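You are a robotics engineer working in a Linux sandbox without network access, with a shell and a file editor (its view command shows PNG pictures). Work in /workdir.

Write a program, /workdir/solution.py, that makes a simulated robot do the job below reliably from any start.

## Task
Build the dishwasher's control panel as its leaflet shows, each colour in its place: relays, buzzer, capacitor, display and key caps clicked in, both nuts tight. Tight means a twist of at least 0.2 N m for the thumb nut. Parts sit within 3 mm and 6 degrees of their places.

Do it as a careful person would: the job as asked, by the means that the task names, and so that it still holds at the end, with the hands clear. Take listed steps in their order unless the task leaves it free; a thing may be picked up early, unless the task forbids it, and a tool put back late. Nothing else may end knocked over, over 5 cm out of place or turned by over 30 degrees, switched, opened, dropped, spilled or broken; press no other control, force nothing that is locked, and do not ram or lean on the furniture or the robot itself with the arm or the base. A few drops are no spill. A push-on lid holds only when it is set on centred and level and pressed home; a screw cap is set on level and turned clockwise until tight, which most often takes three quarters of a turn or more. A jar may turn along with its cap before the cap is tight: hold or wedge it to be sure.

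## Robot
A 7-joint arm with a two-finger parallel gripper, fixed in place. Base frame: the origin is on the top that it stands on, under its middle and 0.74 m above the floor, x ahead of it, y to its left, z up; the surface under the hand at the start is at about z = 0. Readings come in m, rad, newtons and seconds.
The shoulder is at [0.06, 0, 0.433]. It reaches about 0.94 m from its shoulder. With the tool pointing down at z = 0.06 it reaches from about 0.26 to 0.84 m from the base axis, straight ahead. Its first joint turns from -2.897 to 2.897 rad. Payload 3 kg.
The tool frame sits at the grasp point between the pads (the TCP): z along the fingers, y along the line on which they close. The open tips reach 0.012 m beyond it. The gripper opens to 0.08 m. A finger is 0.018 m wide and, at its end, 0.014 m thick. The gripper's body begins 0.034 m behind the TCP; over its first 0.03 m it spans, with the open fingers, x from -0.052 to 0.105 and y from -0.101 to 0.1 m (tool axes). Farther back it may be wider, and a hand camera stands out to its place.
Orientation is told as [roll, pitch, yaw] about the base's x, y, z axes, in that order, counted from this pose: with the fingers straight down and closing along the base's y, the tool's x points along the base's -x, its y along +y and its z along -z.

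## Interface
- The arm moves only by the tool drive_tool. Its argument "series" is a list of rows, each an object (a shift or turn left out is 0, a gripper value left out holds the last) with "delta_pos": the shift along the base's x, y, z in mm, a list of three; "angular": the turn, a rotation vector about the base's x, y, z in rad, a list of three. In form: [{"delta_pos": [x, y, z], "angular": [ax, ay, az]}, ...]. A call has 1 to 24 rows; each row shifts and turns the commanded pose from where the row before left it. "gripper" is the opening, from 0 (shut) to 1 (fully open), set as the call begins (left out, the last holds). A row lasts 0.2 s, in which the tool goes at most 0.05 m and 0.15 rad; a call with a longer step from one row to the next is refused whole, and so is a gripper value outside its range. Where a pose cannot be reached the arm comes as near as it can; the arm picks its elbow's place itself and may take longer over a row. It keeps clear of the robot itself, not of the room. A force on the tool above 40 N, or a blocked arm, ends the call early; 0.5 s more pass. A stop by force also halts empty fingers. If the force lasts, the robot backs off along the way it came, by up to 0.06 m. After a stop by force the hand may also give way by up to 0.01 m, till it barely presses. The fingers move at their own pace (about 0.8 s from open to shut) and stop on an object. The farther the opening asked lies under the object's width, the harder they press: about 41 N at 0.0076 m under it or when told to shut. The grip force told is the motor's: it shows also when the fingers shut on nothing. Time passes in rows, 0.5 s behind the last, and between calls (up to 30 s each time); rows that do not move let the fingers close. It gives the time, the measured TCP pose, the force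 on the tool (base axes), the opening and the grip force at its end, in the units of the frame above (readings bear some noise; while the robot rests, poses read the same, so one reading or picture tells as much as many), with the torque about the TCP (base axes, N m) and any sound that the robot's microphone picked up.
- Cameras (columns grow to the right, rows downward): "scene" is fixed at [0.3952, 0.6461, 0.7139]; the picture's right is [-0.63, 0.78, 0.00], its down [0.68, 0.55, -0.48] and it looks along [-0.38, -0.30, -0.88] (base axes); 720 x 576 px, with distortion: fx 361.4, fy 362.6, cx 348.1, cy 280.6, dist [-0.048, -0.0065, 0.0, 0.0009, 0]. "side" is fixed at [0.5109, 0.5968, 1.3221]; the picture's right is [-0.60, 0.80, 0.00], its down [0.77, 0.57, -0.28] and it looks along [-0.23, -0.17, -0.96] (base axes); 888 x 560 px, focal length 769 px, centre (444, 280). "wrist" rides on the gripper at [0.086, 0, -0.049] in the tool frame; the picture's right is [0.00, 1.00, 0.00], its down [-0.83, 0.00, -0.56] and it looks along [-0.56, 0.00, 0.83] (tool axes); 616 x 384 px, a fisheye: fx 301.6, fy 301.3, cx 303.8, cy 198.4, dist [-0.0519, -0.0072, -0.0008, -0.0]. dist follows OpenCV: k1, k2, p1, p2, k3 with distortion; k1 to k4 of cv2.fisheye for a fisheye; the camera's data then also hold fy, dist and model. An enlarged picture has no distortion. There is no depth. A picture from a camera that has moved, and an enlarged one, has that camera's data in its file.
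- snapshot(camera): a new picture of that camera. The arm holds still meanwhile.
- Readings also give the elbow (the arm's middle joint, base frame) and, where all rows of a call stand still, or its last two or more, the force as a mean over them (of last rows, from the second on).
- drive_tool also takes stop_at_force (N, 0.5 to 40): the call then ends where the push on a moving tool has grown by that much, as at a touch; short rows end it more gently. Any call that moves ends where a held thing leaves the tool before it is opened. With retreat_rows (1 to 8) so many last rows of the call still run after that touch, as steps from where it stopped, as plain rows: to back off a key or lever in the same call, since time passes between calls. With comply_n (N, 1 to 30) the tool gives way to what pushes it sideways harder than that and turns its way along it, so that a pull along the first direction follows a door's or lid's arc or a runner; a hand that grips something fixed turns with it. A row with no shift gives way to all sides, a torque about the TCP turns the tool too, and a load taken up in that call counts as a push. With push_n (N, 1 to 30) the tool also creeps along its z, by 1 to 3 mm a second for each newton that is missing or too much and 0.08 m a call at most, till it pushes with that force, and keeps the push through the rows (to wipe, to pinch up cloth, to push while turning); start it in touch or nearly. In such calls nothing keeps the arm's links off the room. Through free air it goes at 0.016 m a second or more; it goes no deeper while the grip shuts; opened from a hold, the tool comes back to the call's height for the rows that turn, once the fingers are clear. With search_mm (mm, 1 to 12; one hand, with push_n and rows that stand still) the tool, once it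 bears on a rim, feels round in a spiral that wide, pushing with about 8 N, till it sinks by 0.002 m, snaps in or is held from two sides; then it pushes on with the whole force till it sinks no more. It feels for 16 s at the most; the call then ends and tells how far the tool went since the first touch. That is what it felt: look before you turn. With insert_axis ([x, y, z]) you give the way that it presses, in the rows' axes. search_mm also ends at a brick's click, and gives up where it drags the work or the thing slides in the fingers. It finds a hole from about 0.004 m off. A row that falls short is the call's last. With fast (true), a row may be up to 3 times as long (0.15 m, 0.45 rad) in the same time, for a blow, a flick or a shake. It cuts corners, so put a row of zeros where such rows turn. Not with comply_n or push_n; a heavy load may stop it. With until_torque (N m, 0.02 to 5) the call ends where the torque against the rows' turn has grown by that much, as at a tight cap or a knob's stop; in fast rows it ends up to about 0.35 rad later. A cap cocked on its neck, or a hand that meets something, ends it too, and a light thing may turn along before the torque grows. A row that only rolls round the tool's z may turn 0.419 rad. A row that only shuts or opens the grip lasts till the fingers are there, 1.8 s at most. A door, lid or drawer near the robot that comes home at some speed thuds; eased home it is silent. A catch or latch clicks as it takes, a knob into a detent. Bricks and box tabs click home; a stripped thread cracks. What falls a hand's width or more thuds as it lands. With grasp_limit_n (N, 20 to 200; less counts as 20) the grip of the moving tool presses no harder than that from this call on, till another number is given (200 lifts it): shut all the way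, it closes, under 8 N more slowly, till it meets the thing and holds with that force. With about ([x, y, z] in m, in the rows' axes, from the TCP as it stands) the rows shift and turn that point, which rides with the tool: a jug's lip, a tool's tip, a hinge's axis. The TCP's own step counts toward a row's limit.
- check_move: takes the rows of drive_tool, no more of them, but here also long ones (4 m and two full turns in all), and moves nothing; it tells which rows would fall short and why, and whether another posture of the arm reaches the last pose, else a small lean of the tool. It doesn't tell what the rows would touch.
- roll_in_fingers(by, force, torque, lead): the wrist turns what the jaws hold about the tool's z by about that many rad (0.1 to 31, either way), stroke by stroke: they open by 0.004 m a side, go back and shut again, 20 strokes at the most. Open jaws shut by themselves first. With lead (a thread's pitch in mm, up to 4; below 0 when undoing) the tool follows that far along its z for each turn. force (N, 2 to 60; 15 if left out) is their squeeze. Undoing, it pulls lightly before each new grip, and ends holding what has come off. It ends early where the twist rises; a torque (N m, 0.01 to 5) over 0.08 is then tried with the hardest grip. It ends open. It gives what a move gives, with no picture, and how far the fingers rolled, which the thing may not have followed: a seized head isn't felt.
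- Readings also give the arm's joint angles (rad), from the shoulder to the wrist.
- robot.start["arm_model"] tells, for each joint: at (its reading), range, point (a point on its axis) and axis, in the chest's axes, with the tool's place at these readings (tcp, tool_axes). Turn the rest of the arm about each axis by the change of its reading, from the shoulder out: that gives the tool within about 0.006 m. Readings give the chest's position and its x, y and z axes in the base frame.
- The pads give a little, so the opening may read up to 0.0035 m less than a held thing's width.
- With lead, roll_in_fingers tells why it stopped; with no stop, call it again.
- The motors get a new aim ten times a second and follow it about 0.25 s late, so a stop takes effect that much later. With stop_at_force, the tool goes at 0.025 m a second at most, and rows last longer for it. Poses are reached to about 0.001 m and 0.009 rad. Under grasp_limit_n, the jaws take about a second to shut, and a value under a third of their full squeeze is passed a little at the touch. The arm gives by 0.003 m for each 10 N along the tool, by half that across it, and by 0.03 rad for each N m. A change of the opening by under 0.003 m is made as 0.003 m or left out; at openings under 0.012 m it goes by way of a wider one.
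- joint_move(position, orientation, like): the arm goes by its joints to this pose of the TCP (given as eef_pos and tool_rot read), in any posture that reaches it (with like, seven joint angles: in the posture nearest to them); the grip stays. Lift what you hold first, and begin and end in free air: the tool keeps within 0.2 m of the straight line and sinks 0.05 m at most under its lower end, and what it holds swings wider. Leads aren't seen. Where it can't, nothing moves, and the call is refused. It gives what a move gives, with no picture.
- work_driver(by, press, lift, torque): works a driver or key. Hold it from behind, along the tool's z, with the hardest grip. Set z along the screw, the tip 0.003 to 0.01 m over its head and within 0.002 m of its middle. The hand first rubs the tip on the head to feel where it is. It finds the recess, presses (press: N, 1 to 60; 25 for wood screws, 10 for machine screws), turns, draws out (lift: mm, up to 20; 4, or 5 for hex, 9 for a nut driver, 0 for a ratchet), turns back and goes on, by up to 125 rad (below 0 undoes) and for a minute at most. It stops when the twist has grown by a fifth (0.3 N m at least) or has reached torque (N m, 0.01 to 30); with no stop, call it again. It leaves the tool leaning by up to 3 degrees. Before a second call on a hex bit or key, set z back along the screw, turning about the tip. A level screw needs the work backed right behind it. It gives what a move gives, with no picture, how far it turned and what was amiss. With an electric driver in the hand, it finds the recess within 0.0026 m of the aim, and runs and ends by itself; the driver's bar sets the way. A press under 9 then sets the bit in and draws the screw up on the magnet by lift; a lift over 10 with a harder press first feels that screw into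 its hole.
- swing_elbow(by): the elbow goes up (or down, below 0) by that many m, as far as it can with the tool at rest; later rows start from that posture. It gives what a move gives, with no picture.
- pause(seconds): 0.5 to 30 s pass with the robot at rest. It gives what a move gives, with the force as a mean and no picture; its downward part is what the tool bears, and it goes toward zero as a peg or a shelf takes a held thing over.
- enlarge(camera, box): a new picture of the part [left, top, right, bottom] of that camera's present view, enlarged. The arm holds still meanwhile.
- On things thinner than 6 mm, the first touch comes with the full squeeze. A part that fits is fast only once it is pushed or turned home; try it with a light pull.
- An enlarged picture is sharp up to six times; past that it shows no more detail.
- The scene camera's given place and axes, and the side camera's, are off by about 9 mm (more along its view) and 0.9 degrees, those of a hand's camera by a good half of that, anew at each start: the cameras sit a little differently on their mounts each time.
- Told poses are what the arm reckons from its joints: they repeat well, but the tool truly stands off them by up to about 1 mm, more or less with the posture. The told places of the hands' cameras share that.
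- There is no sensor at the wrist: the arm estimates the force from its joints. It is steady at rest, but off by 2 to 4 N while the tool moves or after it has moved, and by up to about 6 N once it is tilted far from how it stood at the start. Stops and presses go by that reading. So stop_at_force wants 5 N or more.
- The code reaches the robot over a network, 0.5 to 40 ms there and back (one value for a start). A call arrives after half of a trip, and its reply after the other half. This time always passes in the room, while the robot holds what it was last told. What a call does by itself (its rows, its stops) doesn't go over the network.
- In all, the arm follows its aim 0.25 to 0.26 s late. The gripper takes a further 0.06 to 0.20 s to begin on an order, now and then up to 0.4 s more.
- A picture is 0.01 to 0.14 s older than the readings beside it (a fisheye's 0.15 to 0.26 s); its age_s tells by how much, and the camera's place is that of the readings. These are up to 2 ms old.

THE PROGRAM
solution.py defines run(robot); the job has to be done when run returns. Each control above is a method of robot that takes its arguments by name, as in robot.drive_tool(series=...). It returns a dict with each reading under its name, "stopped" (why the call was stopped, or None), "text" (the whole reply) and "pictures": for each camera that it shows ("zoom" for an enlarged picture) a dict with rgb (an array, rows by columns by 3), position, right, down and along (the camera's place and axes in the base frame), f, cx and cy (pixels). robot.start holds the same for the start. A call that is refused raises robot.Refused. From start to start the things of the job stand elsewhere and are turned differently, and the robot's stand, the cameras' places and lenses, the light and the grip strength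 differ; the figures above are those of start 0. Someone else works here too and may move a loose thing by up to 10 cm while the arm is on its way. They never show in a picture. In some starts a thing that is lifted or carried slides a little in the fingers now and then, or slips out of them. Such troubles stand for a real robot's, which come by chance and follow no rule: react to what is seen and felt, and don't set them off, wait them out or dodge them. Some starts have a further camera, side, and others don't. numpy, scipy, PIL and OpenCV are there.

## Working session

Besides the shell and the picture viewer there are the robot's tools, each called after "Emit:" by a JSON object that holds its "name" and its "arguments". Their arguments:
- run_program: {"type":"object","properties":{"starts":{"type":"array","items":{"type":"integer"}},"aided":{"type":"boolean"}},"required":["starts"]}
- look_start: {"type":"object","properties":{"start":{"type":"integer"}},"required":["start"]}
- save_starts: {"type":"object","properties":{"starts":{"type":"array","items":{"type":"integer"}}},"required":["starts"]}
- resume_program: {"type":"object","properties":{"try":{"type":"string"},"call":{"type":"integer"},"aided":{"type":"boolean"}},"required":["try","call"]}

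Start 0 reads:
time_s: 0.0
eef_pos: [-0.0399, 0.5008, 0.286]
tool_rot: [0.0, 0.0, 0.0]
ft_force: [0.0, 0.0, 0.0]
wrist_torque: [0.0, 0.0, 0.0]
finger_gap: 0.0801
grasp_force: 0.0
joint angles: [2.175, 0.117, -0.405, 2.349, 0.073, 0.686, 1.714]
elbow: [0.0229, 0.1109, 0.7379]
chest position: [-0.0001, 0.0002, 0.4332]
chest axes: [[1.0, 0.0004, 0.0], [-0.0004, 1.0, 0.0], [0.0, 0.0, 1.0]]
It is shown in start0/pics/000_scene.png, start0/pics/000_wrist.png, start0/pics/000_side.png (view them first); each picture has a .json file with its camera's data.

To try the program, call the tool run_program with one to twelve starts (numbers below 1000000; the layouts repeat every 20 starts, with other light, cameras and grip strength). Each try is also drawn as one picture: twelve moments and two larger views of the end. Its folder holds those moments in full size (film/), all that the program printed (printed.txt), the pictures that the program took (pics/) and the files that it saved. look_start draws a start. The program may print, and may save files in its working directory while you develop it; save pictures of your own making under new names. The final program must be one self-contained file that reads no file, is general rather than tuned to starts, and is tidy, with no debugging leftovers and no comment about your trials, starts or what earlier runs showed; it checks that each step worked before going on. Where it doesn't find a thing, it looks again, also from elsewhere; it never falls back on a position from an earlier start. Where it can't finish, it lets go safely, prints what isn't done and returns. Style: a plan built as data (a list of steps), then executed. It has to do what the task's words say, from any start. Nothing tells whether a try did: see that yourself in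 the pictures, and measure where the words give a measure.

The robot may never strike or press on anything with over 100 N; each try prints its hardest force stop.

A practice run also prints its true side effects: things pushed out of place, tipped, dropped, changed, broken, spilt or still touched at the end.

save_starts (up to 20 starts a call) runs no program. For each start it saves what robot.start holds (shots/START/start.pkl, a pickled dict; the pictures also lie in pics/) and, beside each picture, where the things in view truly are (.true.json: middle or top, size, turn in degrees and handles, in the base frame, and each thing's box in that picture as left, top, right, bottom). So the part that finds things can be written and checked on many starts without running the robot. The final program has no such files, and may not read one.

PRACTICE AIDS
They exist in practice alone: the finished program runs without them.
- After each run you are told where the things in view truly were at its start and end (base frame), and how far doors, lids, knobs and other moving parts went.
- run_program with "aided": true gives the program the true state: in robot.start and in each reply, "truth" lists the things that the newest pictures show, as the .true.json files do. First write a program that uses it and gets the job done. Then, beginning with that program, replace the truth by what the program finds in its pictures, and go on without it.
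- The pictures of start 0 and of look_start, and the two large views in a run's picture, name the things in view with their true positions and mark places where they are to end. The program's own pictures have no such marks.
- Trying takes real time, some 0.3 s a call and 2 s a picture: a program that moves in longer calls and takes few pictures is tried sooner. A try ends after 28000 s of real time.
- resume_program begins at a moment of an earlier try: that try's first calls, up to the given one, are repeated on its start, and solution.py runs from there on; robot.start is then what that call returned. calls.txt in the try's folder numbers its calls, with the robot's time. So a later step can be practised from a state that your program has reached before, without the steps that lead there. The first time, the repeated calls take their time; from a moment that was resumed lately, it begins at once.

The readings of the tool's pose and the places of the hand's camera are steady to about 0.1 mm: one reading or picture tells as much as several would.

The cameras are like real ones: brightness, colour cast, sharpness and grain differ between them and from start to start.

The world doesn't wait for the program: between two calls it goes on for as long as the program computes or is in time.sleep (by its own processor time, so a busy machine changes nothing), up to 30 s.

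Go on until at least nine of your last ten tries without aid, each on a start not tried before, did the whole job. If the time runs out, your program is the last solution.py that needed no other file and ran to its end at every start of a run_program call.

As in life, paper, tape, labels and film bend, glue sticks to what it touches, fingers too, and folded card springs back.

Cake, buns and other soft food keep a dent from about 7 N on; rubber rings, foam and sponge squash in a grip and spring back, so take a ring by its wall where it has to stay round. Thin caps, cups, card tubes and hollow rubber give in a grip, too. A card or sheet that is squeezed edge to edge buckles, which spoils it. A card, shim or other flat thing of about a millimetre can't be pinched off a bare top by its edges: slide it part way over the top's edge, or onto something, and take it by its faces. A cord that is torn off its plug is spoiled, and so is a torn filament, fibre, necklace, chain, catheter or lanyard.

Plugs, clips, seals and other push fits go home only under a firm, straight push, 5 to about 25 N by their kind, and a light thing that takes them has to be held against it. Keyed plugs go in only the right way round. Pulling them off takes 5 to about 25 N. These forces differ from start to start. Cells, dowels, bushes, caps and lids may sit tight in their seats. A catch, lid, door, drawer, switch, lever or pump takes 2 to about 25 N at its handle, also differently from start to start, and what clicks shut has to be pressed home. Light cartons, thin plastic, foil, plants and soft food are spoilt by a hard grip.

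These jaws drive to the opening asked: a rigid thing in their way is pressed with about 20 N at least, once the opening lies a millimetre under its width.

```bash
cd /workdir; ls -laR . | head -50; for f in start0/pics/*.json; do echo $f; cat $f; echo; done; nproc; python3 -V; pip list 2>/dev/null
```

```text
.:
total 16
drwxr-xr-x  4 agent agent 4096 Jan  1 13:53 .
drwxr-xr-x 22 root  root  4096 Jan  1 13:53 ..
drwxr-xr-x  2 agent agent 4096 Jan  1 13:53 pics
drwxr-xr-x  3 agent agent 4096 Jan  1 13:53 start0

./pics:
total 8
drwxr-xr-x 2 agent agent 4096 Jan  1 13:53 .
drwxr-xr-x 4 agent agent 4096 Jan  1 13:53 ..

./start0:
total 12
drwxr-xr-x 3 agent agent 4096 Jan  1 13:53 .
drwxr-xr-x 4 agent agent 4096 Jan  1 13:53 ..
drwxr-xr-x 2 agent agent 4096 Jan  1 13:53 pics

./start0/pics:
total 1616
drwxr-xr-x 2 agent agent   4096 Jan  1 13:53 .
drwxr-xr-x 3 agent agent   4096 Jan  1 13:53 ..
-rw-r--r-- 1 agent agent    271 Jan  1  1970 000_scene.json
-rw-r--r-- 1 agent agent 653405 Jan  1  1970 000_scene.png
-rw-r--r-- 1 agent agent    196 Jan  1  1970 000_side.json
-rw-r--r-- 1 agent agent 661814 Jan  1  1970 000_side.png
-rw-r--r-- 1 agent agent    271 Jan  1  1970 000_wrist.json
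-rw-r--r-- 1 agent agent 314324 Jan  1  1970 000_wrist.png
start0/pics/000_scene.json
{"position": [0.3952, 0.6461, 0.7139], "right": [-0.6306, 0.7761, 0.0], "down": [0.6793, 0.5519, -0.4838], "along": [-0.3755, -0.305, -0.8752], "f": 361.4, "cx": 348.1, "cy": 280.6, "fy": 362.6, "dist": [-0.048, -0.0065, 0.0, 0.0009, 0], "model": "radial", "age_s": 0.11}
start0/pics/000_side.json
{"position": [0.5109, 0.5968, 1.3221], "right": [-0.5985, 0.8011, 0.0], "down": [0.7681, 0.5738, -0.2841], "along": [-0.2276, -0.17, -0.9588], "f": 769.3, "cx": 444.0, "cy": 280.0, "age_s": 0.089}
start0/pics/000_wrist.json
{"position": [-0.1264, 0.5013, 0.3353], "right": [-0.0012, 1.0, 0.0004], "down": [0.8269, 0.0008, 0.5623], "along": [0.5623, 0.001, -0.8269], "f": 301.6, "cx": 303.8, "cy": 198.4, "fy": 301.3, "dist": [-0.0519, -0.0072, -0.0008, -0.0], "model": "fisheye", "age_s": 0.231}
2
Python 3.13.15
```

View /workdir/start0/pics/000_scene.png

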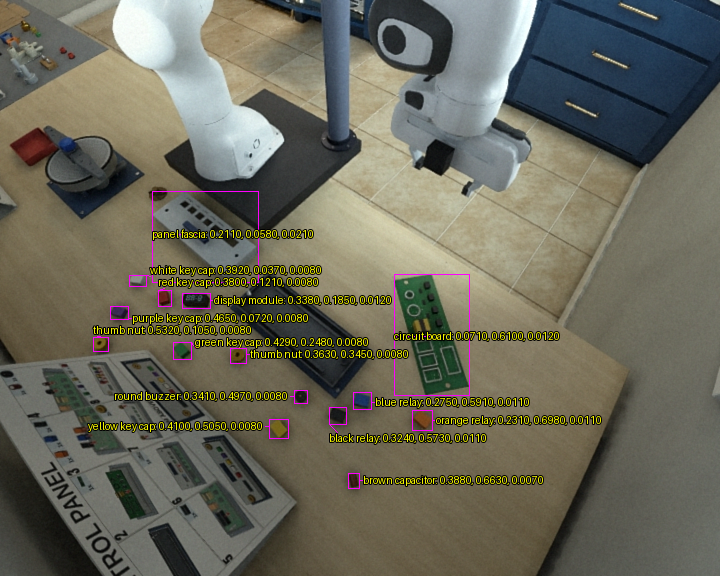

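View /workdir/start0/pics/000_wrist.png

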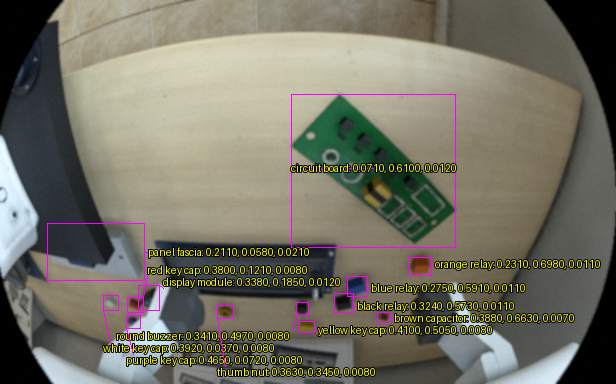

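View /workdir/start0/pics/000_side.png

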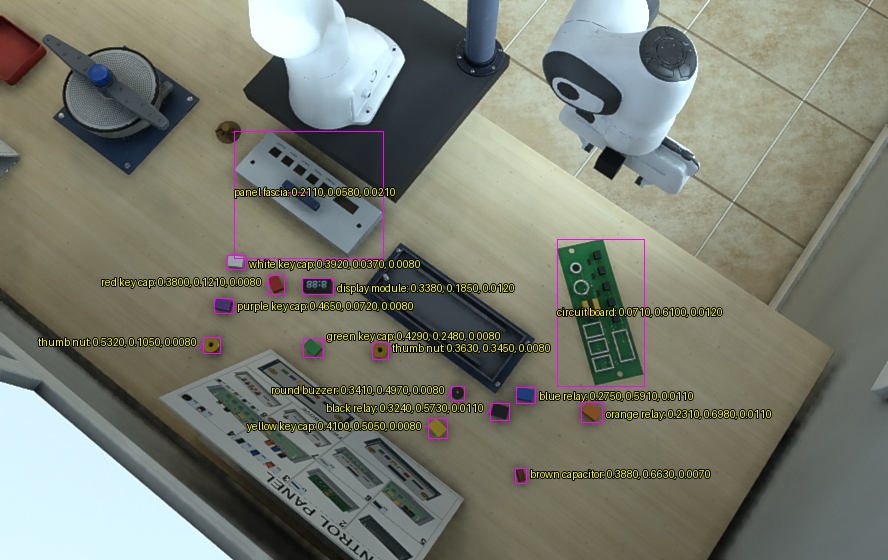

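Emit:
{"name": "save_starts", "arguments": {"starts": [0,1,2,3,4,5,6,7,8,9]}}

```text
shots/0: start.pkl, pics/000_scene.true.json, pics/000_wrist.true.json, pics/000_side.true.json
shots/1: start.pkl, pics/000_scene.true.json, pics/000_wrist.true.json, pics/000_side.true.json
shots/2: start.pkl, pics/000_scene.true.json, pics/000_wrist.true.json, pics/000_side.true.json
shots/3: start.pkl, pics/000_scene.true.json, pics/000_wrist.true.json, pics/000_side.true.json
shots/4: start.pkl, pics/000_scene.true.json, pics/000_wrist.true.json, pics/000_side.true.json
shots/5: start.pkl, pics/000_scene.true.json, pics/000_wrist.true.json, pics/000_side.true.json
shots/6: start.pkl, pics/000_scene.true.json, pics/000_wrist.true.json, pics/000_side.true.json
shots/7: start.pkl, pics/000_scene.true.json, pics/000_wrist.true.json, pics/000_side.true.json
shots/8: start.pkl, pics/000_scene.true.json, pics/000_wrist.true.json, pics/000_side.true.json
shots/9: start.pkl, pics/000_scene.true.json, pics/000_wrist.true.json, pics/000_side.true.json
```

```bash
cd /workdir; ls shots/0 shots/0/pics; cat shots/0/pics/000_scene.true.json; echo; python3 -c "
import pickle
d=pickle.load(open('shots/0/start.pkl','rb'))
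for k,v in d.items():
    if k=='pictures':
        for c,p in v.items(): print(c,{a:(b if a!='rgb' else b.shape) for a,b in p.items()})
    else: print(k,v)
import cv2,scipy,numpy,PIL
print(cv2.__version__,scipy.__version__,numpy.__version__)
"; free -g; which gcc g++
```

```text
shots/0:
pics
start.pkl

shots/0/pics:
000_scene.json
000_scene.png
000_scene.true.json
000_side.json
000_side.png
000_side.true.json
000_wrist.json
000_wrist.png
000_wrist.true.json
{"time_s": 0.0, "things": [{"name": "circuit board", "centre": [0.071, 0.61, 0.012], "size": [0.256, 0.088, 0.024], "yaw": -130.0, "tilt": 0, "foot_top_z": [0.0, 0.024], "box": [394, 274, 469, 395]}, {"name": "panel fascia", "centre": [0.211, 0.058, 0.021], "size": [0.27, 0.1, 0.041], "yaw": -90.0, "tilt": 0, "foot_top_z": [0.0, 0.041], "box": [152, 191, 258, 282]}, {"name": "black relay", "centre": [0.324, 0.573, 0.011], "size": [0.02, 0.028, 0.021], "yaw": 19.0, "tilt": 0, "foot_top_z": [0.0, 0.021], "box": [329, 407, 346, 424]}, {"name": "blue relay", "centre": [0.275, 0.591, 0.011], "size": [0.02, 0.028, 0.021], "yaw": 25.0, "tilt": 0, "foot_top_z": [0.0, 0.021], "box": [353, 392, 371, 409]}, {"name": "orange relay", "centre": [0.231, 0.698, 0.011], "size": [0.02, 0.028, 0.021], "yaw": -1.0, "tilt": 0, "foot_top_z": [0.0, 0.021], "box": [412, 410, 432, 430]}, {"name": "display module", "centre": [0.338, 0.185, 0.012], "size": [0.05, 0.022, 0.024], "yaw": -53.0, "tilt": 0, "foot_top_z": [0.0, 0.024], "box": [182, 293, 210, 308]}, {"name": "round buzzer", "centre": [0.341, 0.497, 0.008], "size": [0.022, 0.022, 0.016], "yaw": -146.0, "tilt": 0, "foot_top_z": [0.0, 0.016], "box": [294, 390, 307, 403]}, {"name": "brown capacitor", "centre": [0.388, 0.663, 0.007], "size": [0.014, 0.014, 0.021], "yaw": -128.0, "tilt":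 90, "foot_top_z": [0.0, 0.014], "box": [348, 473, 359, 488]}, {"name": "red key cap", "centre": [0.38, 0.121, 0.008], "size": [0.02, 0.016, 0.028], "yaw": 151.0, "tilt": 90, "foot_top_z": [0.0, 0.016], "box": [158, 290, 171, 306]}, {"name": "white key cap", "centre": [0.392, 0.037, 0.008], "size": [0.02, 0.016, 0.028], "yaw": -149.0, "tilt": 90, "foot_top_z": [0.0, 0.016], "box": [129, 275, 146, 286]}, {"name": "yellow key cap", "centre": [0.41, 0.505, 0.008], "size": [0.02, 0.016, 0.028], "yaw": -8.0, "tilt": 90, "foot_top_z": [0.0, 0.016], "box": [269, 419, 288, 438]}, {"name": "purple key cap", "centre": [0.465, 0.072, 0.008], "size": [0.02, 0.016, 0.028], "yaw": -154.0, "tilt": 90, "foot_top_z": [0.0, 0.016], "box": [110, 306, 128, 319]}, {"name": "green key cap", "centre": [0.429, 0.248, 0.008], "size": [0.02, 0.016, 0.028], "yaw": 176.0, "tilt": 90, "foot_top_z": [0.0, 0.016], "box": [173, 342, 191, 359]}, {"name": "thumb nut", "centre": [0.363, 0.345, 0.008], "size": [0.027, 0.027, 0.015], "yaw": 86.0, "tilt": 0, "foot_top_z": [0.0, 0.015], "box": [230, 348, 246, 363]}, {"name": "thumb nut", "centre": [0.532, 0.105, 0.008], "size": [0.027, 0.027, 0.015], "yaw": 177.0, "tilt": 0, "foot_top_z": [0.0, 0.015], "box": [93, 337, 108, 351]}]}
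stopped None
text time_s: 0.0
eef_pos: [-0.0399, 0.5008, 0.286]
tool_rot: [0.0, 0.0, 0.0]
ft_force: [0.0, 0.0, 0.0]
wrist_torque: [0.0, 0.0, 0.0]
finger_gap: 0.0801
grasp_force: 0.0
joint angles: [2.175, 0.117, -0.405, 2.349, 0.073, 0.686, 1.714]
elbow: [0.0229, 0.1109, 0.7379]
chest position: [-0.0001, 0.0002, 0.4332]
chest axes: [[1.0, 0.0004, 0.0], [-0.0004, 1.0, 0.0], [0.0, 0.0, 1.0]]
time_s 0.0
eef_pos [-0.0399, 0.5008, 0.286]
tool_rot [0.0, 0.0, 0.0]
ft_force [0.0, 0.0, 0.0]
wrist_torque [0.0, 0.0, 0.0]
finger_gap 0.0801
grasp_force 0.0
joint angles [2.175, 0.117, -0.405, 2.349, 0.073, 0.686, 1.714]
elbow [0.0229, 0.1109, 0.7379]
chest position [-0.0001, 0.0002, 0.4332]
chest axes [[1.0, 0.0004, 0.0], [-0.0004, 1.0, 0.0], [0.0, 0.0, 1.0]]
scene {'position': array([0.3952, 0.6461, 0.7139]), 'right': array([-0.6306,  0.7761,  0.    ]), 'down': array([ 0.6793,  0.5519, -0.4838]), 'along': array([-0.3755, -0.305 , -0.8752]), 'f': 361.4, 'cx': 348.1, 'cy': 280.6, 'fy': 362.6, 'dist': array([-0.048 , -0.0065,  0.    ,  0.0009,  0.    ]), 'model': 'radial', 'age_s': 0.11, 'rgb': (576, 720, 3)}
wrist {'position': array([-0.1264,  0.5013,  0.3353]), 'right': array([-1.2e-03,  1.0e+00,  4.0e-04]), 'down': array([8.269e-01, 8.000e-04, 5.623e-01]), 'along': array([ 0.5623,  0.001 , -0.8269]), 'f': 301.6, 'cx': 303.8, 'cy': 198.4, 'fy': 301.3, 'dist': array([-0.0519, -0.0072, -0.0008, -0.    ]), 'model': 'fisheye', 'age_s': 0.231, 'rgb': (384, 616, 3)}
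side {'position': array([0.5109, 0.5968, 1.3221]), 'right': array([-0.5985,  0.8011,  0.    ]), 'down': array([ 0.7681,  0.5738, -0.2841]), 'along': array([-0.2276, -0.17  , -0.9588]), 'f': 769.3, 'cx': 444.0, 'cy': 280.0, 'age_s': 0.089, 'rgb': (560, 888, 3)}
arm_model {'at': [2.17485, 0.11781, -0.40579, 2.34886, 0.0733, 0.68557, 1.71461], 'range': [[-2.86234, 2.86234], [-1.72788, 1.72788], [-2.86234, 2.86234], [0.10472, 3.03687], [-2.86234, 2.86234], [-0.57596, 3.12414], [-3.64774, 2.07694]], 'point': [[0.06, 0.0, 0.0], [0.06, 0.0, 0.0], [0.0389, 0.0306, 0.3138], [0.023, 0.111, 0.3049], [-0.027, 0.4138, 0.0599], [-0.027, 0.4138, 0.0599], [-0.0397, 0.5009, -0.0471]], 'axis': [[0.0, 0.0, 1.0], [-0.8231, -0.568, 0.0], [-0.0667, 0.0967, 0.9931], [-0.9789, -0.1992, -0.0464], [-0.0909, 0.6267, -0.7739], [-0.9897, -0.1435, 0.0], [0.0, 0.0002, -1.0]], 'slides': [False, False, False, False, False, False, False], 'tcp': [-0.0397, 0.501, -0.1471], 'tool_axes': [[-1.0, -0.0001, 0.0], [-0.0001, 1.0, 0.0002], [0.0, 0.0002, -1.0]]}
4.12.0 1.16.1 2.3.5
               total        used        free      shared  buff/cache   available
Mem:               3           0           3           0           0           3
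Swap:              0           0           0which: no gcc in (/usr/local/sbin:/usr/local/bin:/usr/sbin:/usr/bin:/sbin:/bin)
which: no g++ in (/usr/local/sbin:/usr/local/bin:/usr/sbin:/usr/bin:/sbin:/bin)
```

```bash
cd /workdir; python3 -c "
import cv2,numpy as np
ims=[cv2.imread(f'shots/{i}/pics/000_scene.png') for i in range(10)]
print([i.shape for i in ims])
ims=[cv2.resize(i,(720,576)) for i in ims]
cv2.imwrite('pics/m1.png',np.vstack([np.hstack(ims[0:2]),np.hstack(ims[2:4])]))
cv2.imwrite('pics/m2.png',np.vstack([np.hstack(ims[4:7]),np.hstack(ims[7:10])]))
import json
for i in range(10):
    t={}
    for c in ['scene','side','wrist']:
        for th in json.load(open(f'shots/{i}/pics/000_{c}.true.json'))['things']:
            t[(th['name'],tuple(th['centre']))]=th
    print(i)
    for th in t.values(): print('   ',th['name'],th['centre'],th['size'],th['yaw'],th['tilt'])
"
```

```text
[(576, 720, 3), (576, 720, 3), (576, 720, 3), (576, 720, 3), (576, 720, 3), (576, 720, 3), (576, 720, 3), (576, 720, 3), (576, 720, 3), (576, 720, 3)]
0
    circuit board [0.071, 0.61, 0.012] [0.256, 0.088, 0.024] -130.0 0
    panel fascia [0.211, 0.058, 0.021] [0.27, 0.1, 0.041] -90.0 0
    black relay [0.324, 0.573, 0.011] [0.02, 0.028, 0.021] 19.0 0
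    blue relay [0.275, 0.591, 0.011] [0.02, 0.028, 0.021] 25.0 0
    orange relay [0.231, 0.698, 0.011] [0.02, 0.028, 0.021] -1.0 0
    display module [0.338, 0.185, 0.012] [0.05, 0.022, 0.024] -53.0 0
    round buzzer [0.341, 0.497, 0.008] [0.022, 0.022, 0.016] -146.0 0
    brown capacitor [0.388, 0.663, 0.007] [0.014, 0.014, 0.021] -128.0 90
    red key cap [0.38, 0.121, 0.008] [0.02, 0.016, 0.028] 151.0 90
    white key cap [0.392, 0.037, 0.008] [0.02, 0.016, 0.028] -149.0 90
    yellow key cap [0.41, 0.505, 0.008] [0.02, 0.016, 0.028] -8.0 90
    purple key cap [0.465, 0.072, 0.008] [0.02, 0.016, 0.028] -154.0 90
    green key cap [0.429, 0.248, 0.008] [0.02, 0.016, 0.028] 176.0 90
    thumb nut [0.363, 0.345, 0.008] [0.027, 0.027, 0.015] 86.0 0
    thumb nut [0.532, 0.105, 0.008] [0.027, 0.027, 0.015] 177.0 0
1
    circuit board [0.362, 0.1, 0.012] [0.256, 0.088, 0.024] -124.0 0
    panel fascia [-0.1, -0.325, 0.021] [0.27, 0.1, 0.041] -150.0 0
    black relay [0.296, -0.231, 0.011] [0.02, 0.028, 0.021] -56.0 0
    blue relay [0.52, -0.204, 0.011] [0.02, 0.028, 0.021] 98.0 0
    orange relay [0.384, -0.161, 0.011] [0.02, 0.028, 0.021] -108.0 0
    display module [0.241, -0.334, 0.012] [0.05, 0.022, 0.024] -35.0 0
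    round buzzer [0.487, 0.069, 0.008] [0.022, 0.022, 0.016] 44.0 0
    brown capacitor [0.516, -0.015, 0.007] [0.014, 0.014, 0.021] 138.0 90
    red key cap [0.084, -0.359, 0.008] [0.02, 0.016, 0.028] 152.0 90
    white key cap [0.173, -0.378, 0.008] [0.02, 0.016, 0.028] -124.0 90
    yellow key cap [0.421, -0.092, 0.008] [0.02, 0.016, 0.028] -76.0 90
    purple key cap [0.099, -0.419, 0.008] [0.02, 0.016, 0.028] -53.0 90
    green key cap [0.122, -0.519, 0.008] [0.02, 0.016, 0.028] -24.0 90
    thumb nut [0.006, -0.473, 0.008] [0.027, 0.027, 0.015] 15.0 0
    thumb nut [-0.03, -0.52, 0.008] [0.027, 0.027, 0.015] -20.0 0
2
    circuit board [0.282, 0.623, 0.012] [0.256, 0.088, 0.024] -101.0 0
    panel fascia [0.218, -0.089, 0.021] [0.27, 0.1, 0.041] -84.0 0
    black relay [0.081, 0.359, 0.011] [0.02, 0.028, 0.021] -66.0 0
    blue relay [0.206, 0.454, 0.011] [0.02, 0.028, 0.021] -39.0 0
    orange relay [0.401, 0.697, 0.011] [0.02, 0.028, 0.021] -67.0 0
    display module [0.434, 0.226, 0.012] [0.05, 0.022, 0.024] -68.0 0
    round buzzer [0.461, 0.647, 0.008] [0.022, 0.022, 0.016] -163.0 0
    brown capacitor [0.458, 0.51, 0.007] [0.014, 0.014, 0.021] 53.0 90
    red key cap [0.347, 0.004, 0.008] [0.02, 0.016, 0.028] -167.0 90
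    white key cap [0.346, -0.084, 0.008] [0.02, 0.016, 0.028] -129.0 90
    yellow key cap [0.369, 0.447, 0.008] [0.02, 0.016, 0.028] 97.0 90
    purple key cap [0.369, 0.199, 0.008] [0.02, 0.016, 0.028] -137.0 90
    green key cap [0.366, 0.148, 0.008] [0.02, 0.016, 0.028] -98.0 90
    thumb nut [0.423, -0.027, 0.008] [0.027, 0.027, 0.015] -109.0 0
    thumb nut [0.42, 0.04, 0.008] [0.027, 0.027, 0.015] 168.0 0
    panel leaflet [0.572, 0.25, 0.133] [0.42, 0.193, 0.265] -90.0 0
3
    circuit board [0.276, 0.069, 0.012] [0.256, 0.088, 0.024] 156.0 0
    panel fascia [-0.125, -0.333, 0.021] [0.27, 0.1, 0.041] -158.0 0
    black relay [0.538, -0.115, 0.011] [0.02, 0.028, 0.021] -130.0 0
    blue relay [0.474, 0.068, 0.011] [0.02, 0.028, 0.021] -71.0 0
    orange relay [0.531, -0.045, 0.011] [0.02, 0.028, 0.021] -5.0 0
    display module [0.301, -0.243, 0.012] [0.05, 0.022, 0.024] -91.0 0
    round buzzer [0.554, 0.017, 0.008] [0.022, 0.022, 0.016] -166.0 0
    brown capacitor [0.417, -0.021, 0.007] [0.014, 0.014, 0.021] -125.0 90
    red key cap [0.321, -0.172, 0.008] [0.02, 0.016, 0.028] 44.0 90
    white key cap [0.16, -0.38, 0.008] [0.02, 0.016, 0.028] 76.0 90
    yellow key cap [0.091, -0.454, 0.008] [0.02, 0.016, 0.028] 144.0 90
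    purple key cap [0.092, -0.365, 0.008] [0.02, 0.016, 0.028] 179.0 90
    green key cap [0.053, -0.544, 0.008] [0.02, 0.016, 0.028] -15.0 90
    thumb nut [0.247, -0.281, 0.008] [0.027, 0.027, 0.015] -71.0 0
    panel leaflet [0.404, -0.404, 0.133] [0.42, 0.193, 0.265] -135.0 0
4
    circuit board [0.078, 0.613, 0.012] [0.256, 0.088, 0.024] -28.0 0
    panel fascia [0.194, 0.029, 0.021] [0.27, 0.1, 0.041] -97.0 0
    black relay [0.441, 0.351, 0.011] [0.02, 0.028, 0.021] 100.0 0
    blue relay [0.504, 0.608, 0.011] [0.02, 0.028, 0.021] 99.0 0
    orange relay [0.388, 0.363, 0.011] [0.02, 0.028, 0.021] 106.0 0
    display module [0.36, 0.68, 0.012] [0.05, 0.022, 0.024] 110.0 0
    round buzzer [0.358, 0.474, 0.008] [0.022, 0.022, 0.016] -43.0 0
    brown capacitor [0.337, 0.342, 0.007] [0.014, 0.014, 0.021] 74.0 90
    red key cap [0.42, 0.218, 0.008] [0.02, 0.016, 0.028] 62.0 90
    white key cap [0.392, 0.168, 0.008] [0.02, 0.016, 0.028] 14.0 90
    yellow key cap [0.368, 0.528, 0.008] [0.02, 0.016, 0.028] -177.0 90
    purple key cap [0.392, 0.063, 0.008] [0.02, 0.016, 0.028] -177.0 90
    green key cap [0.368, 0.284, 0.008] [0.02, 0.016, 0.028] -63.0 90
    thumb nut [0.322, 0.1, 0.008] [0.027, 0.027, 0.015] 82.0 0
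    thumb nut [0.366, -0.009, 0.008] [0.027, 0.027, 0.015] 52.0 0
    panel leaflet [0.572, 0.35, 0.133] [0.42, 0.193, 0.265] -90.0 0
5
    circuit board [0.079, 0.507, 0.012] [0.256, 0.088, 0.024] 70.0 0
    panel fascia [0.215, -0.1, 0.021] [0.27, 0.1, 0.041] -102.0 0
    black relay [0.377, 0.476, 0.011] [0.02, 0.028, 0.021] -44.0 0
    blue relay [0.4, 0.391, 0.011] [0.02, 0.028, 0.021] -27.0 0
    orange relay [0.285, 0.557, 0.011] [0.02, 0.028, 0.021] 95.0 0
    display module [0.327, 0.321, 0.012] [0.05, 0.022, 0.024] 105.0 0
    round buzzer [0.304, 0.504, 0.008] [0.022, 0.022, 0.016] 14.0 0
    brown capacitor [0.162, 0.2, 0.007] [0.014, 0.014, 0.021] -140.0 90
    red key cap [0.373, 0.085, 0.008] [0.02, 0.016, 0.028] 155.0 90
    white key cap [0.418, -0.068, 0.008] [0.02, 0.016, 0.028] -98.0 90
    yellow key cap [0.387, 0.29, 0.008] [0.02, 0.016, 0.028] 36.0 90
    purple key cap [0.453, -0.018, 0.008] [0.02, 0.016, 0.028] 14.0 90
    green key cap [0.358, 0.195, 0.008] [0.02, 0.016, 0.028] -119.0 90
    thumb nut [0.418, -0.121, 0.008] [0.027, 0.027, 0.015] 176.0 0
    thumb nut [0.348, 0.001, 0.008] [0.027, 0.027, 0.015] -92.0 0
6
    circuit board [0.046, 0.674, 0.012] [0.256, 0.088, 0.024] 23.0 0
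    panel fascia [0.247, -0.007, 0.021] [0.27, 0.1, 0.041] -74.0 0
    black relay [0.495, 0.604, 0.011] [0.02, 0.028, 0.021] 3.0 0
    blue relay [0.36, 0.617, 0.011] [0.02, 0.028, 0.021] -7.0 0
    orange relay [0.213, 0.559, 0.011] [0.02, 0.028, 0.021] 166.0 0
    display module [0.068, 0.435, 0.012] [0.05, 0.022, 0.024] 134.0 0
    round buzzer [0.471, 0.695, 0.008] [0.022, 0.022, 0.016] -62.0 0
    brown capacitor [0.419, 0.557, 0.007] [0.014, 0.014, 0.021] 174.0 90
    red key cap [0.327, 0.369, 0.008] [0.02, 0.016, 0.028] 29.0 90
    white key cap [0.449, -0.023, 0.008] [0.02, 0.016, 0.028] 45.0 90
    yellow key cap [0.349, 0.228, 0.008] [0.02, 0.016, 0.028] 32.0 90
    purple key cap [0.435, 0.117, 0.008] [0.02, 0.016, 0.028] 96.0 90
    green key cap [0.374, 0.362, 0.008] [0.02, 0.016, 0.028] 6.0 90
    thumb nut [0.411, 0.184, 0.008] [0.027, 0.027, 0.015] -168.0 0
    thumb nut [0.363, 0.445, 0.008] [0.027, 0.027, 0.015] -124.0 0
7
    circuit board [0.221, 0.162, 0.012] [0.256, 0.088, 0.024] 108.0 0
    panel fascia [0.133, -0.518, 0.021] [0.27, 0.1, 0.041] -103.0 0
    black relay [0.398, -0.122, 0.011] [0.02, 0.028, 0.021] 25.0 0
    blue relay [0.363, -0.238, 0.011] [0.02, 0.028, 0.021] 146.0 0
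    orange relay [0.526, 0.1, 0.011] [0.02, 0.028, 0.021] -92.0 0
    display module [0.394, 0.096, 0.012] [0.05, 0.022, 0.024] -65.0 0
    round buzzer [0.355, -0.18, 0.008] [0.022, 0.022, 0.016] -150.0 0
    red key cap [0.376, -0.393, 0.008] [0.02, 0.016, 0.028] 17.0 90
    white key cap [0.451, -0.605, 0.008] [0.02, 0.016, 0.028] 172.0 90
    yellow key cap [0.255, -0.388, 0.008] [0.02, 0.016, 0.028] 123.0 90
    purple key cap [0.306, -0.611, 0.008] [0.02, 0.016, 0.028] 103.0 90
    green key cap [0.348, -0.345, 0.008] [0.02, 0.016, 0.028] -117.0 90
    thumb nut [0.336, -0.468, 0.008] [0.027, 0.027, 0.015] -2.0 0
    thumb nut [0.49, -0.521, 0.008] [0.027, 0.027, 0.015] 117.0 0
    panel leaflet [0.548, -0.199, 0.133] [0.42, 0.193, 0.265] -90.0 0
8
    circuit board [0.274, 0.129, 0.012] [0.256, 0.088, 0.024] -11.0 0
    panel fascia [-0.137, -0.333, 0.021] [0.27, 0.1, 0.041] -146.0 0
    black relay [0.385, -0.173, 0.011] [0.02, 0.028, 0.021] 128.0 0
    blue relay [0.438, -0.042, 0.011] [0.02, 0.028, 0.021] -81.0 0
    orange relay [0.485, 0.046, 0.011] [0.02, 0.028, 0.021] -171.0 0
    display module [0.259, -0.241, 0.012] [0.05, 0.022, 0.024] 37.0 0
    round buzzer [0.329, -0.184, 0.008] [0.022, 0.022, 0.016] 178.0 0
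    brown capacitor [0.407, -0.078, 0.007] [0.014, 0.014, 0.021] -168.0 90
    red key cap [-0.051, -0.515, 0.008] [0.02, 0.016, 0.028] 168.0 90
    white key cap [0.179, -0.308, 0.008] [0.02, 0.016, 0.028] -160.0 90
    yellow key cap [0.034, -0.383, 0.008] [0.02, 0.016, 0.028] -133.0 90
    purple key cap [0.24, -0.355, 0.008] [0.02, 0.016, 0.028] -152.0 90
    green key cap [0.115, -0.508, 0.008] [0.02, 0.016, 0.028] -108.0 90
    thumb nut [0.19, -0.573, 0.008] [0.027, 0.027, 0.015] 1.0 0
    thumb nut [0.129, -0.346, 0.008] [0.027, 0.027, 0.015] 60.0 0
    panel leaflet [0.404, -0.404, 0.133] [0.42, 0.193, 0.265] -135.0 0
9
    circuit board [0.093, 0.623, 0.012] [0.256, 0.088, 0.024] -57.0 0
    panel fascia [0.193, -0.058, 0.021] [0.27, 0.1, 0.041] -87.0 0
    black relay [0.31, 0.504, 0.011] [0.02, 0.028, 0.021] -37.0 0
    blue relay [0.239, 0.608, 0.011] [0.02, 0.028, 0.021] -14.0 0
    orange relay [0.144, 0.343, 0.011] [0.02, 0.028, 0.021] -166.0 0
    display module [0.363, 0.185, 0.012] [0.05, 0.022, 0.024] -133.0 0
    round buzzer [0.434, 0.649, 0.008] [0.022, 0.022, 0.016] -91.0 0
    brown capacitor [0.403, 0.57, 0.007] [0.014, 0.014, 0.021] 99.0 90
    red key cap [0.436, 0.154, 0.008] [0.02, 0.016, 0.028] 149.0 90
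    white key cap [0.371, -0.1, 0.008] [0.02, 0.016, 0.028] 35.0 90
    yellow key cap [0.372, 0.41, 0.008] [0.02, 0.016, 0.028] -131.0 90
    purple key cap [0.574, -0.068, 0.008] [0.02, 0.016, 0.028] 68.0 90
    green key cap [0.434, 0.246, 0.008] [0.02, 0.016, 0.028] -125.0 90
    thumb nut [0.385, 0.309, 0.008] [0.027, 0.027, 0.015] -20.0 0
    thumb nut [0.292, 0.016, 0.008] [0.027, 0.027, 0.015] 37.0 0
    panel leaflet [0.572, 0.3, 0.133] [0.42, 0.193, 0.265] -90.0 0
```

View /workdir/pics/m1.png

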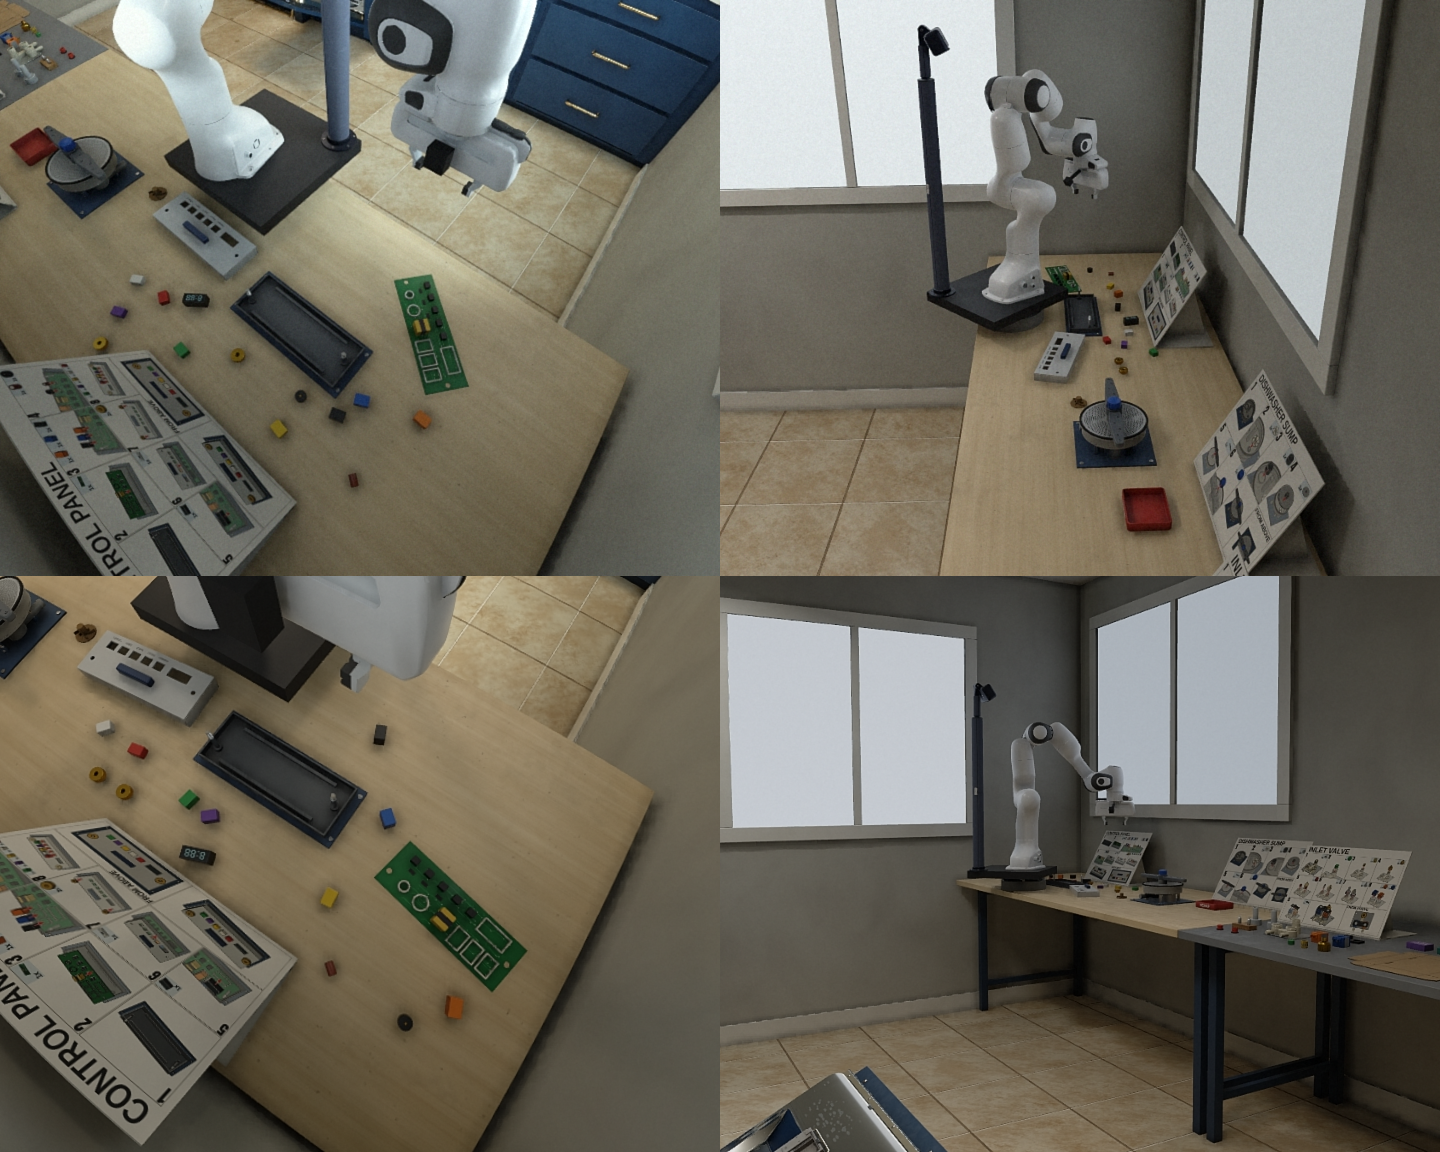

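View /workdir/pics/m2.png

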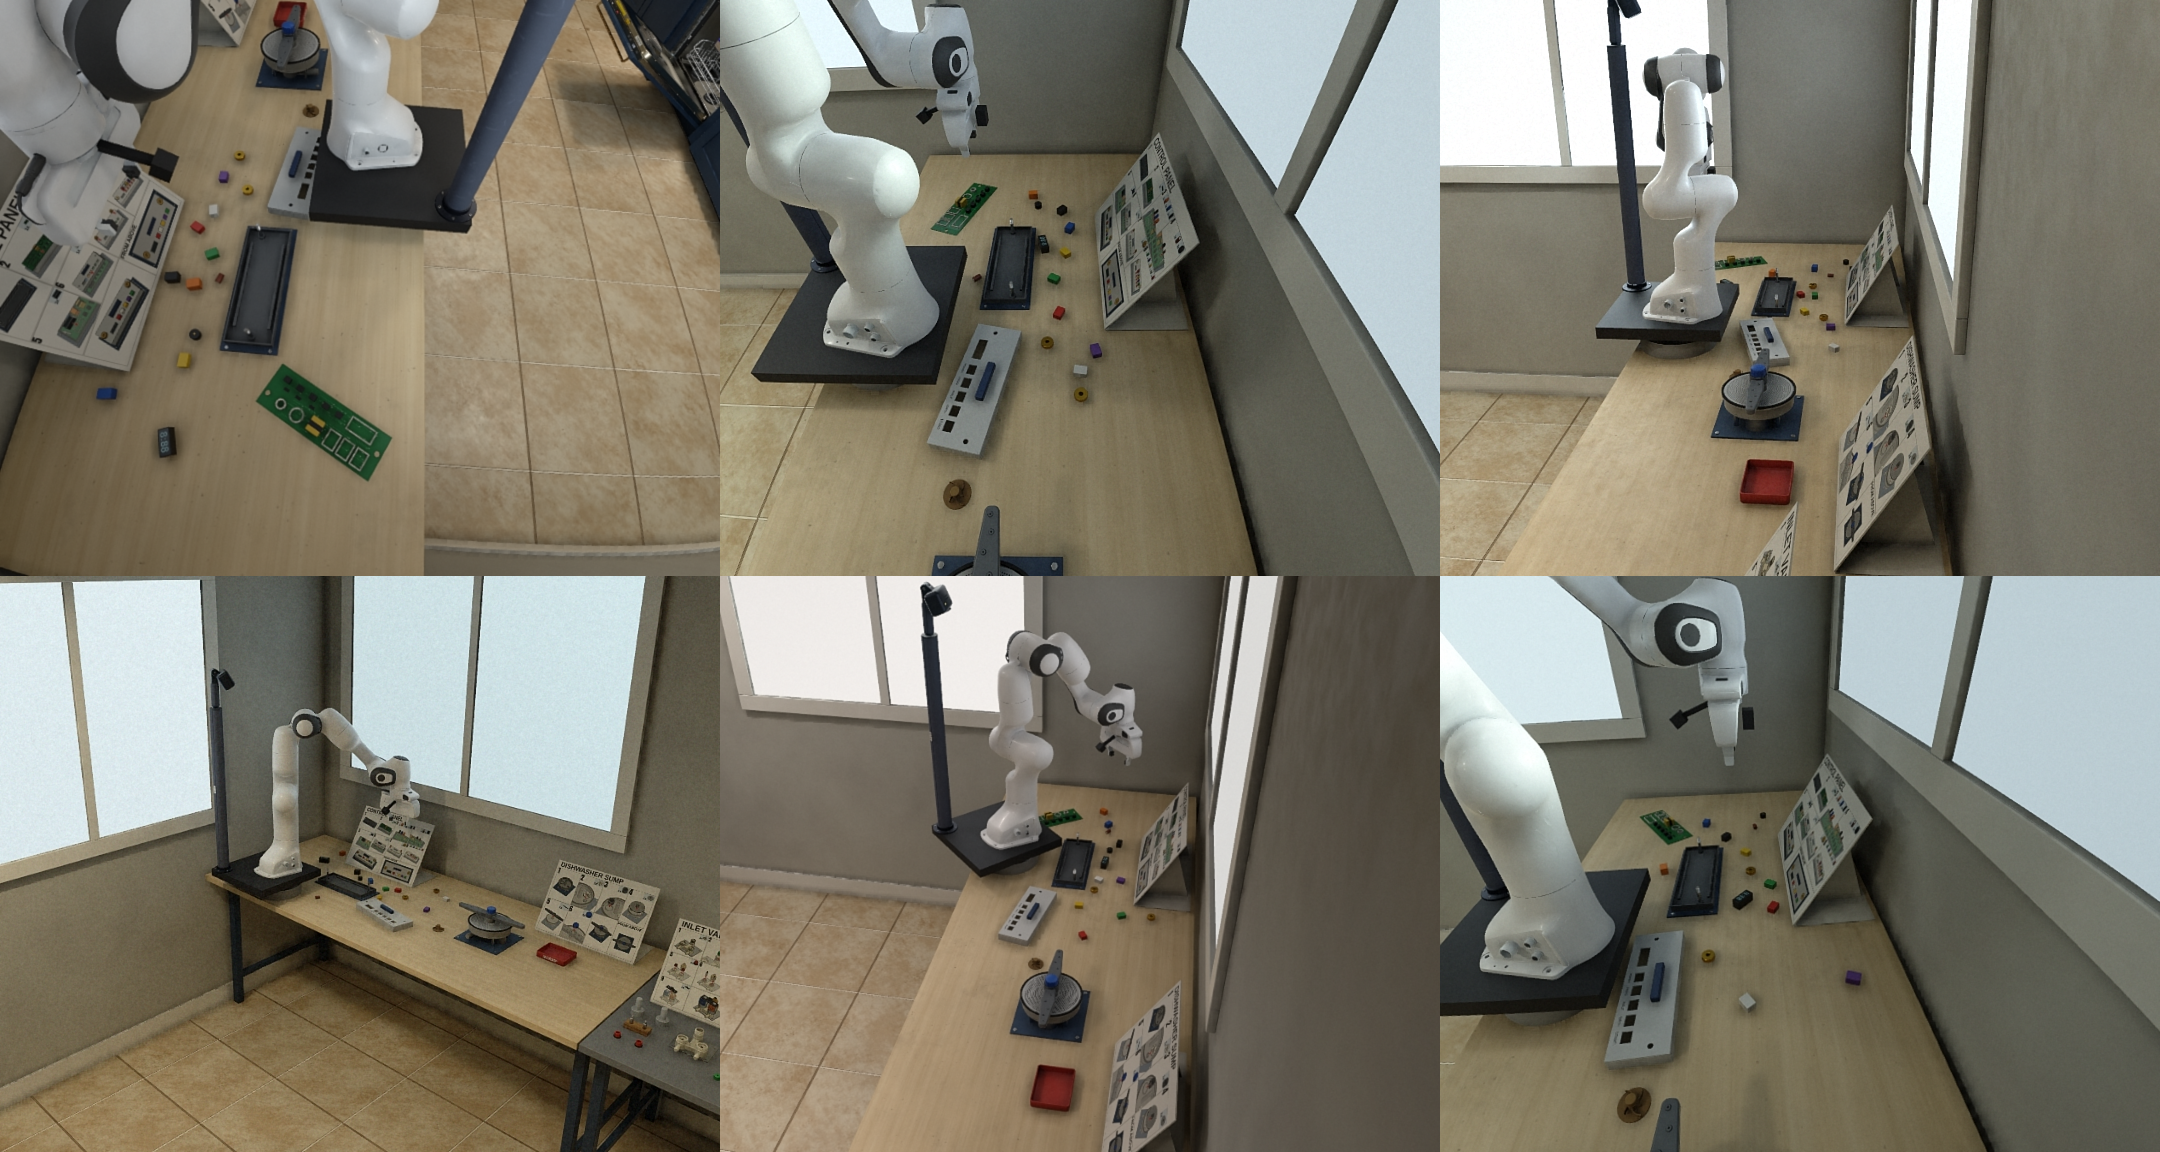

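Emit:
{"name": "save_starts", "arguments": {"starts": [10,11,12,13,14,15,16,17,18,19]}}

```text
shots/10: start.pkl, pics/000_scene.true.json, pics/000_wrist.true.json, pics/000_side.true.json
shots/11: start.pkl, pics/000_scene.true.json, pics/000_wrist.true.json, pics/000_side.true.json
shots/12: start.pkl, pics/000_scene.true.json, pics/000_wrist.true.json, pics/000_side.true.json
shots/13: start.pkl, pics/000_scene.true.json, pics/000_wrist.true.json, pics/000_side.true.json
shots/14: start.pkl, pics/000_scene.true.json, pics/000_wrist.true.json, pics/000_side.true.json
shots/15: start.pkl, pics/000_scene.true.json, pics/000_wrist.true.json, pics/000_side.true.json
shots/16: start.pkl, pics/000_scene.true.json, pics/000_wrist.true.json, pics/000_side.true.json
shots/17: start.pkl, pics/000_scene.true.json, pics/000_wrist.true.json, pics/000_side.true.json
shots/18: start.pkl, pics/000_scene.true.json, pics/000_wrist.true.json, pics/000_side.true.json
shots/19: start.pkl, pics/000_scene.true.json, pics/000_wrist.true.json, pics/000_side.true.json
```

Emit:
{"name": "look_start", "arguments": {"start": 2}}

```text
time_s: 0.0
eef_pos: [0.2395, 0.3581, 0.3474]
tool_rot: [0.0, 0.0, 0.0]
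ft_force: [0.0, 0.0, 0.0]
wrist_torque: [0.0, 0.0, 0.0]
finger_gap: 0.0799
grasp_force: 0.1
joint angles: [1.077, -0.325, 0.03, 2.655, 0.014, 0.812, 1.096]
elbow: [0.0468, -0.0189, 0.7591]
chest position: [-0.0001, 0.0001, 0.4327]
chest axes: [[1.0, 0.0004, 0.0], [-0.0004, 1.0, 0.0], [0.0, 0.0, 1.0]]
pictures: runs/003_start2/pics/000_scene.png, runs/003_start2/pics/000_wrist.png, runs/003_start2/pics/000_side.png
```

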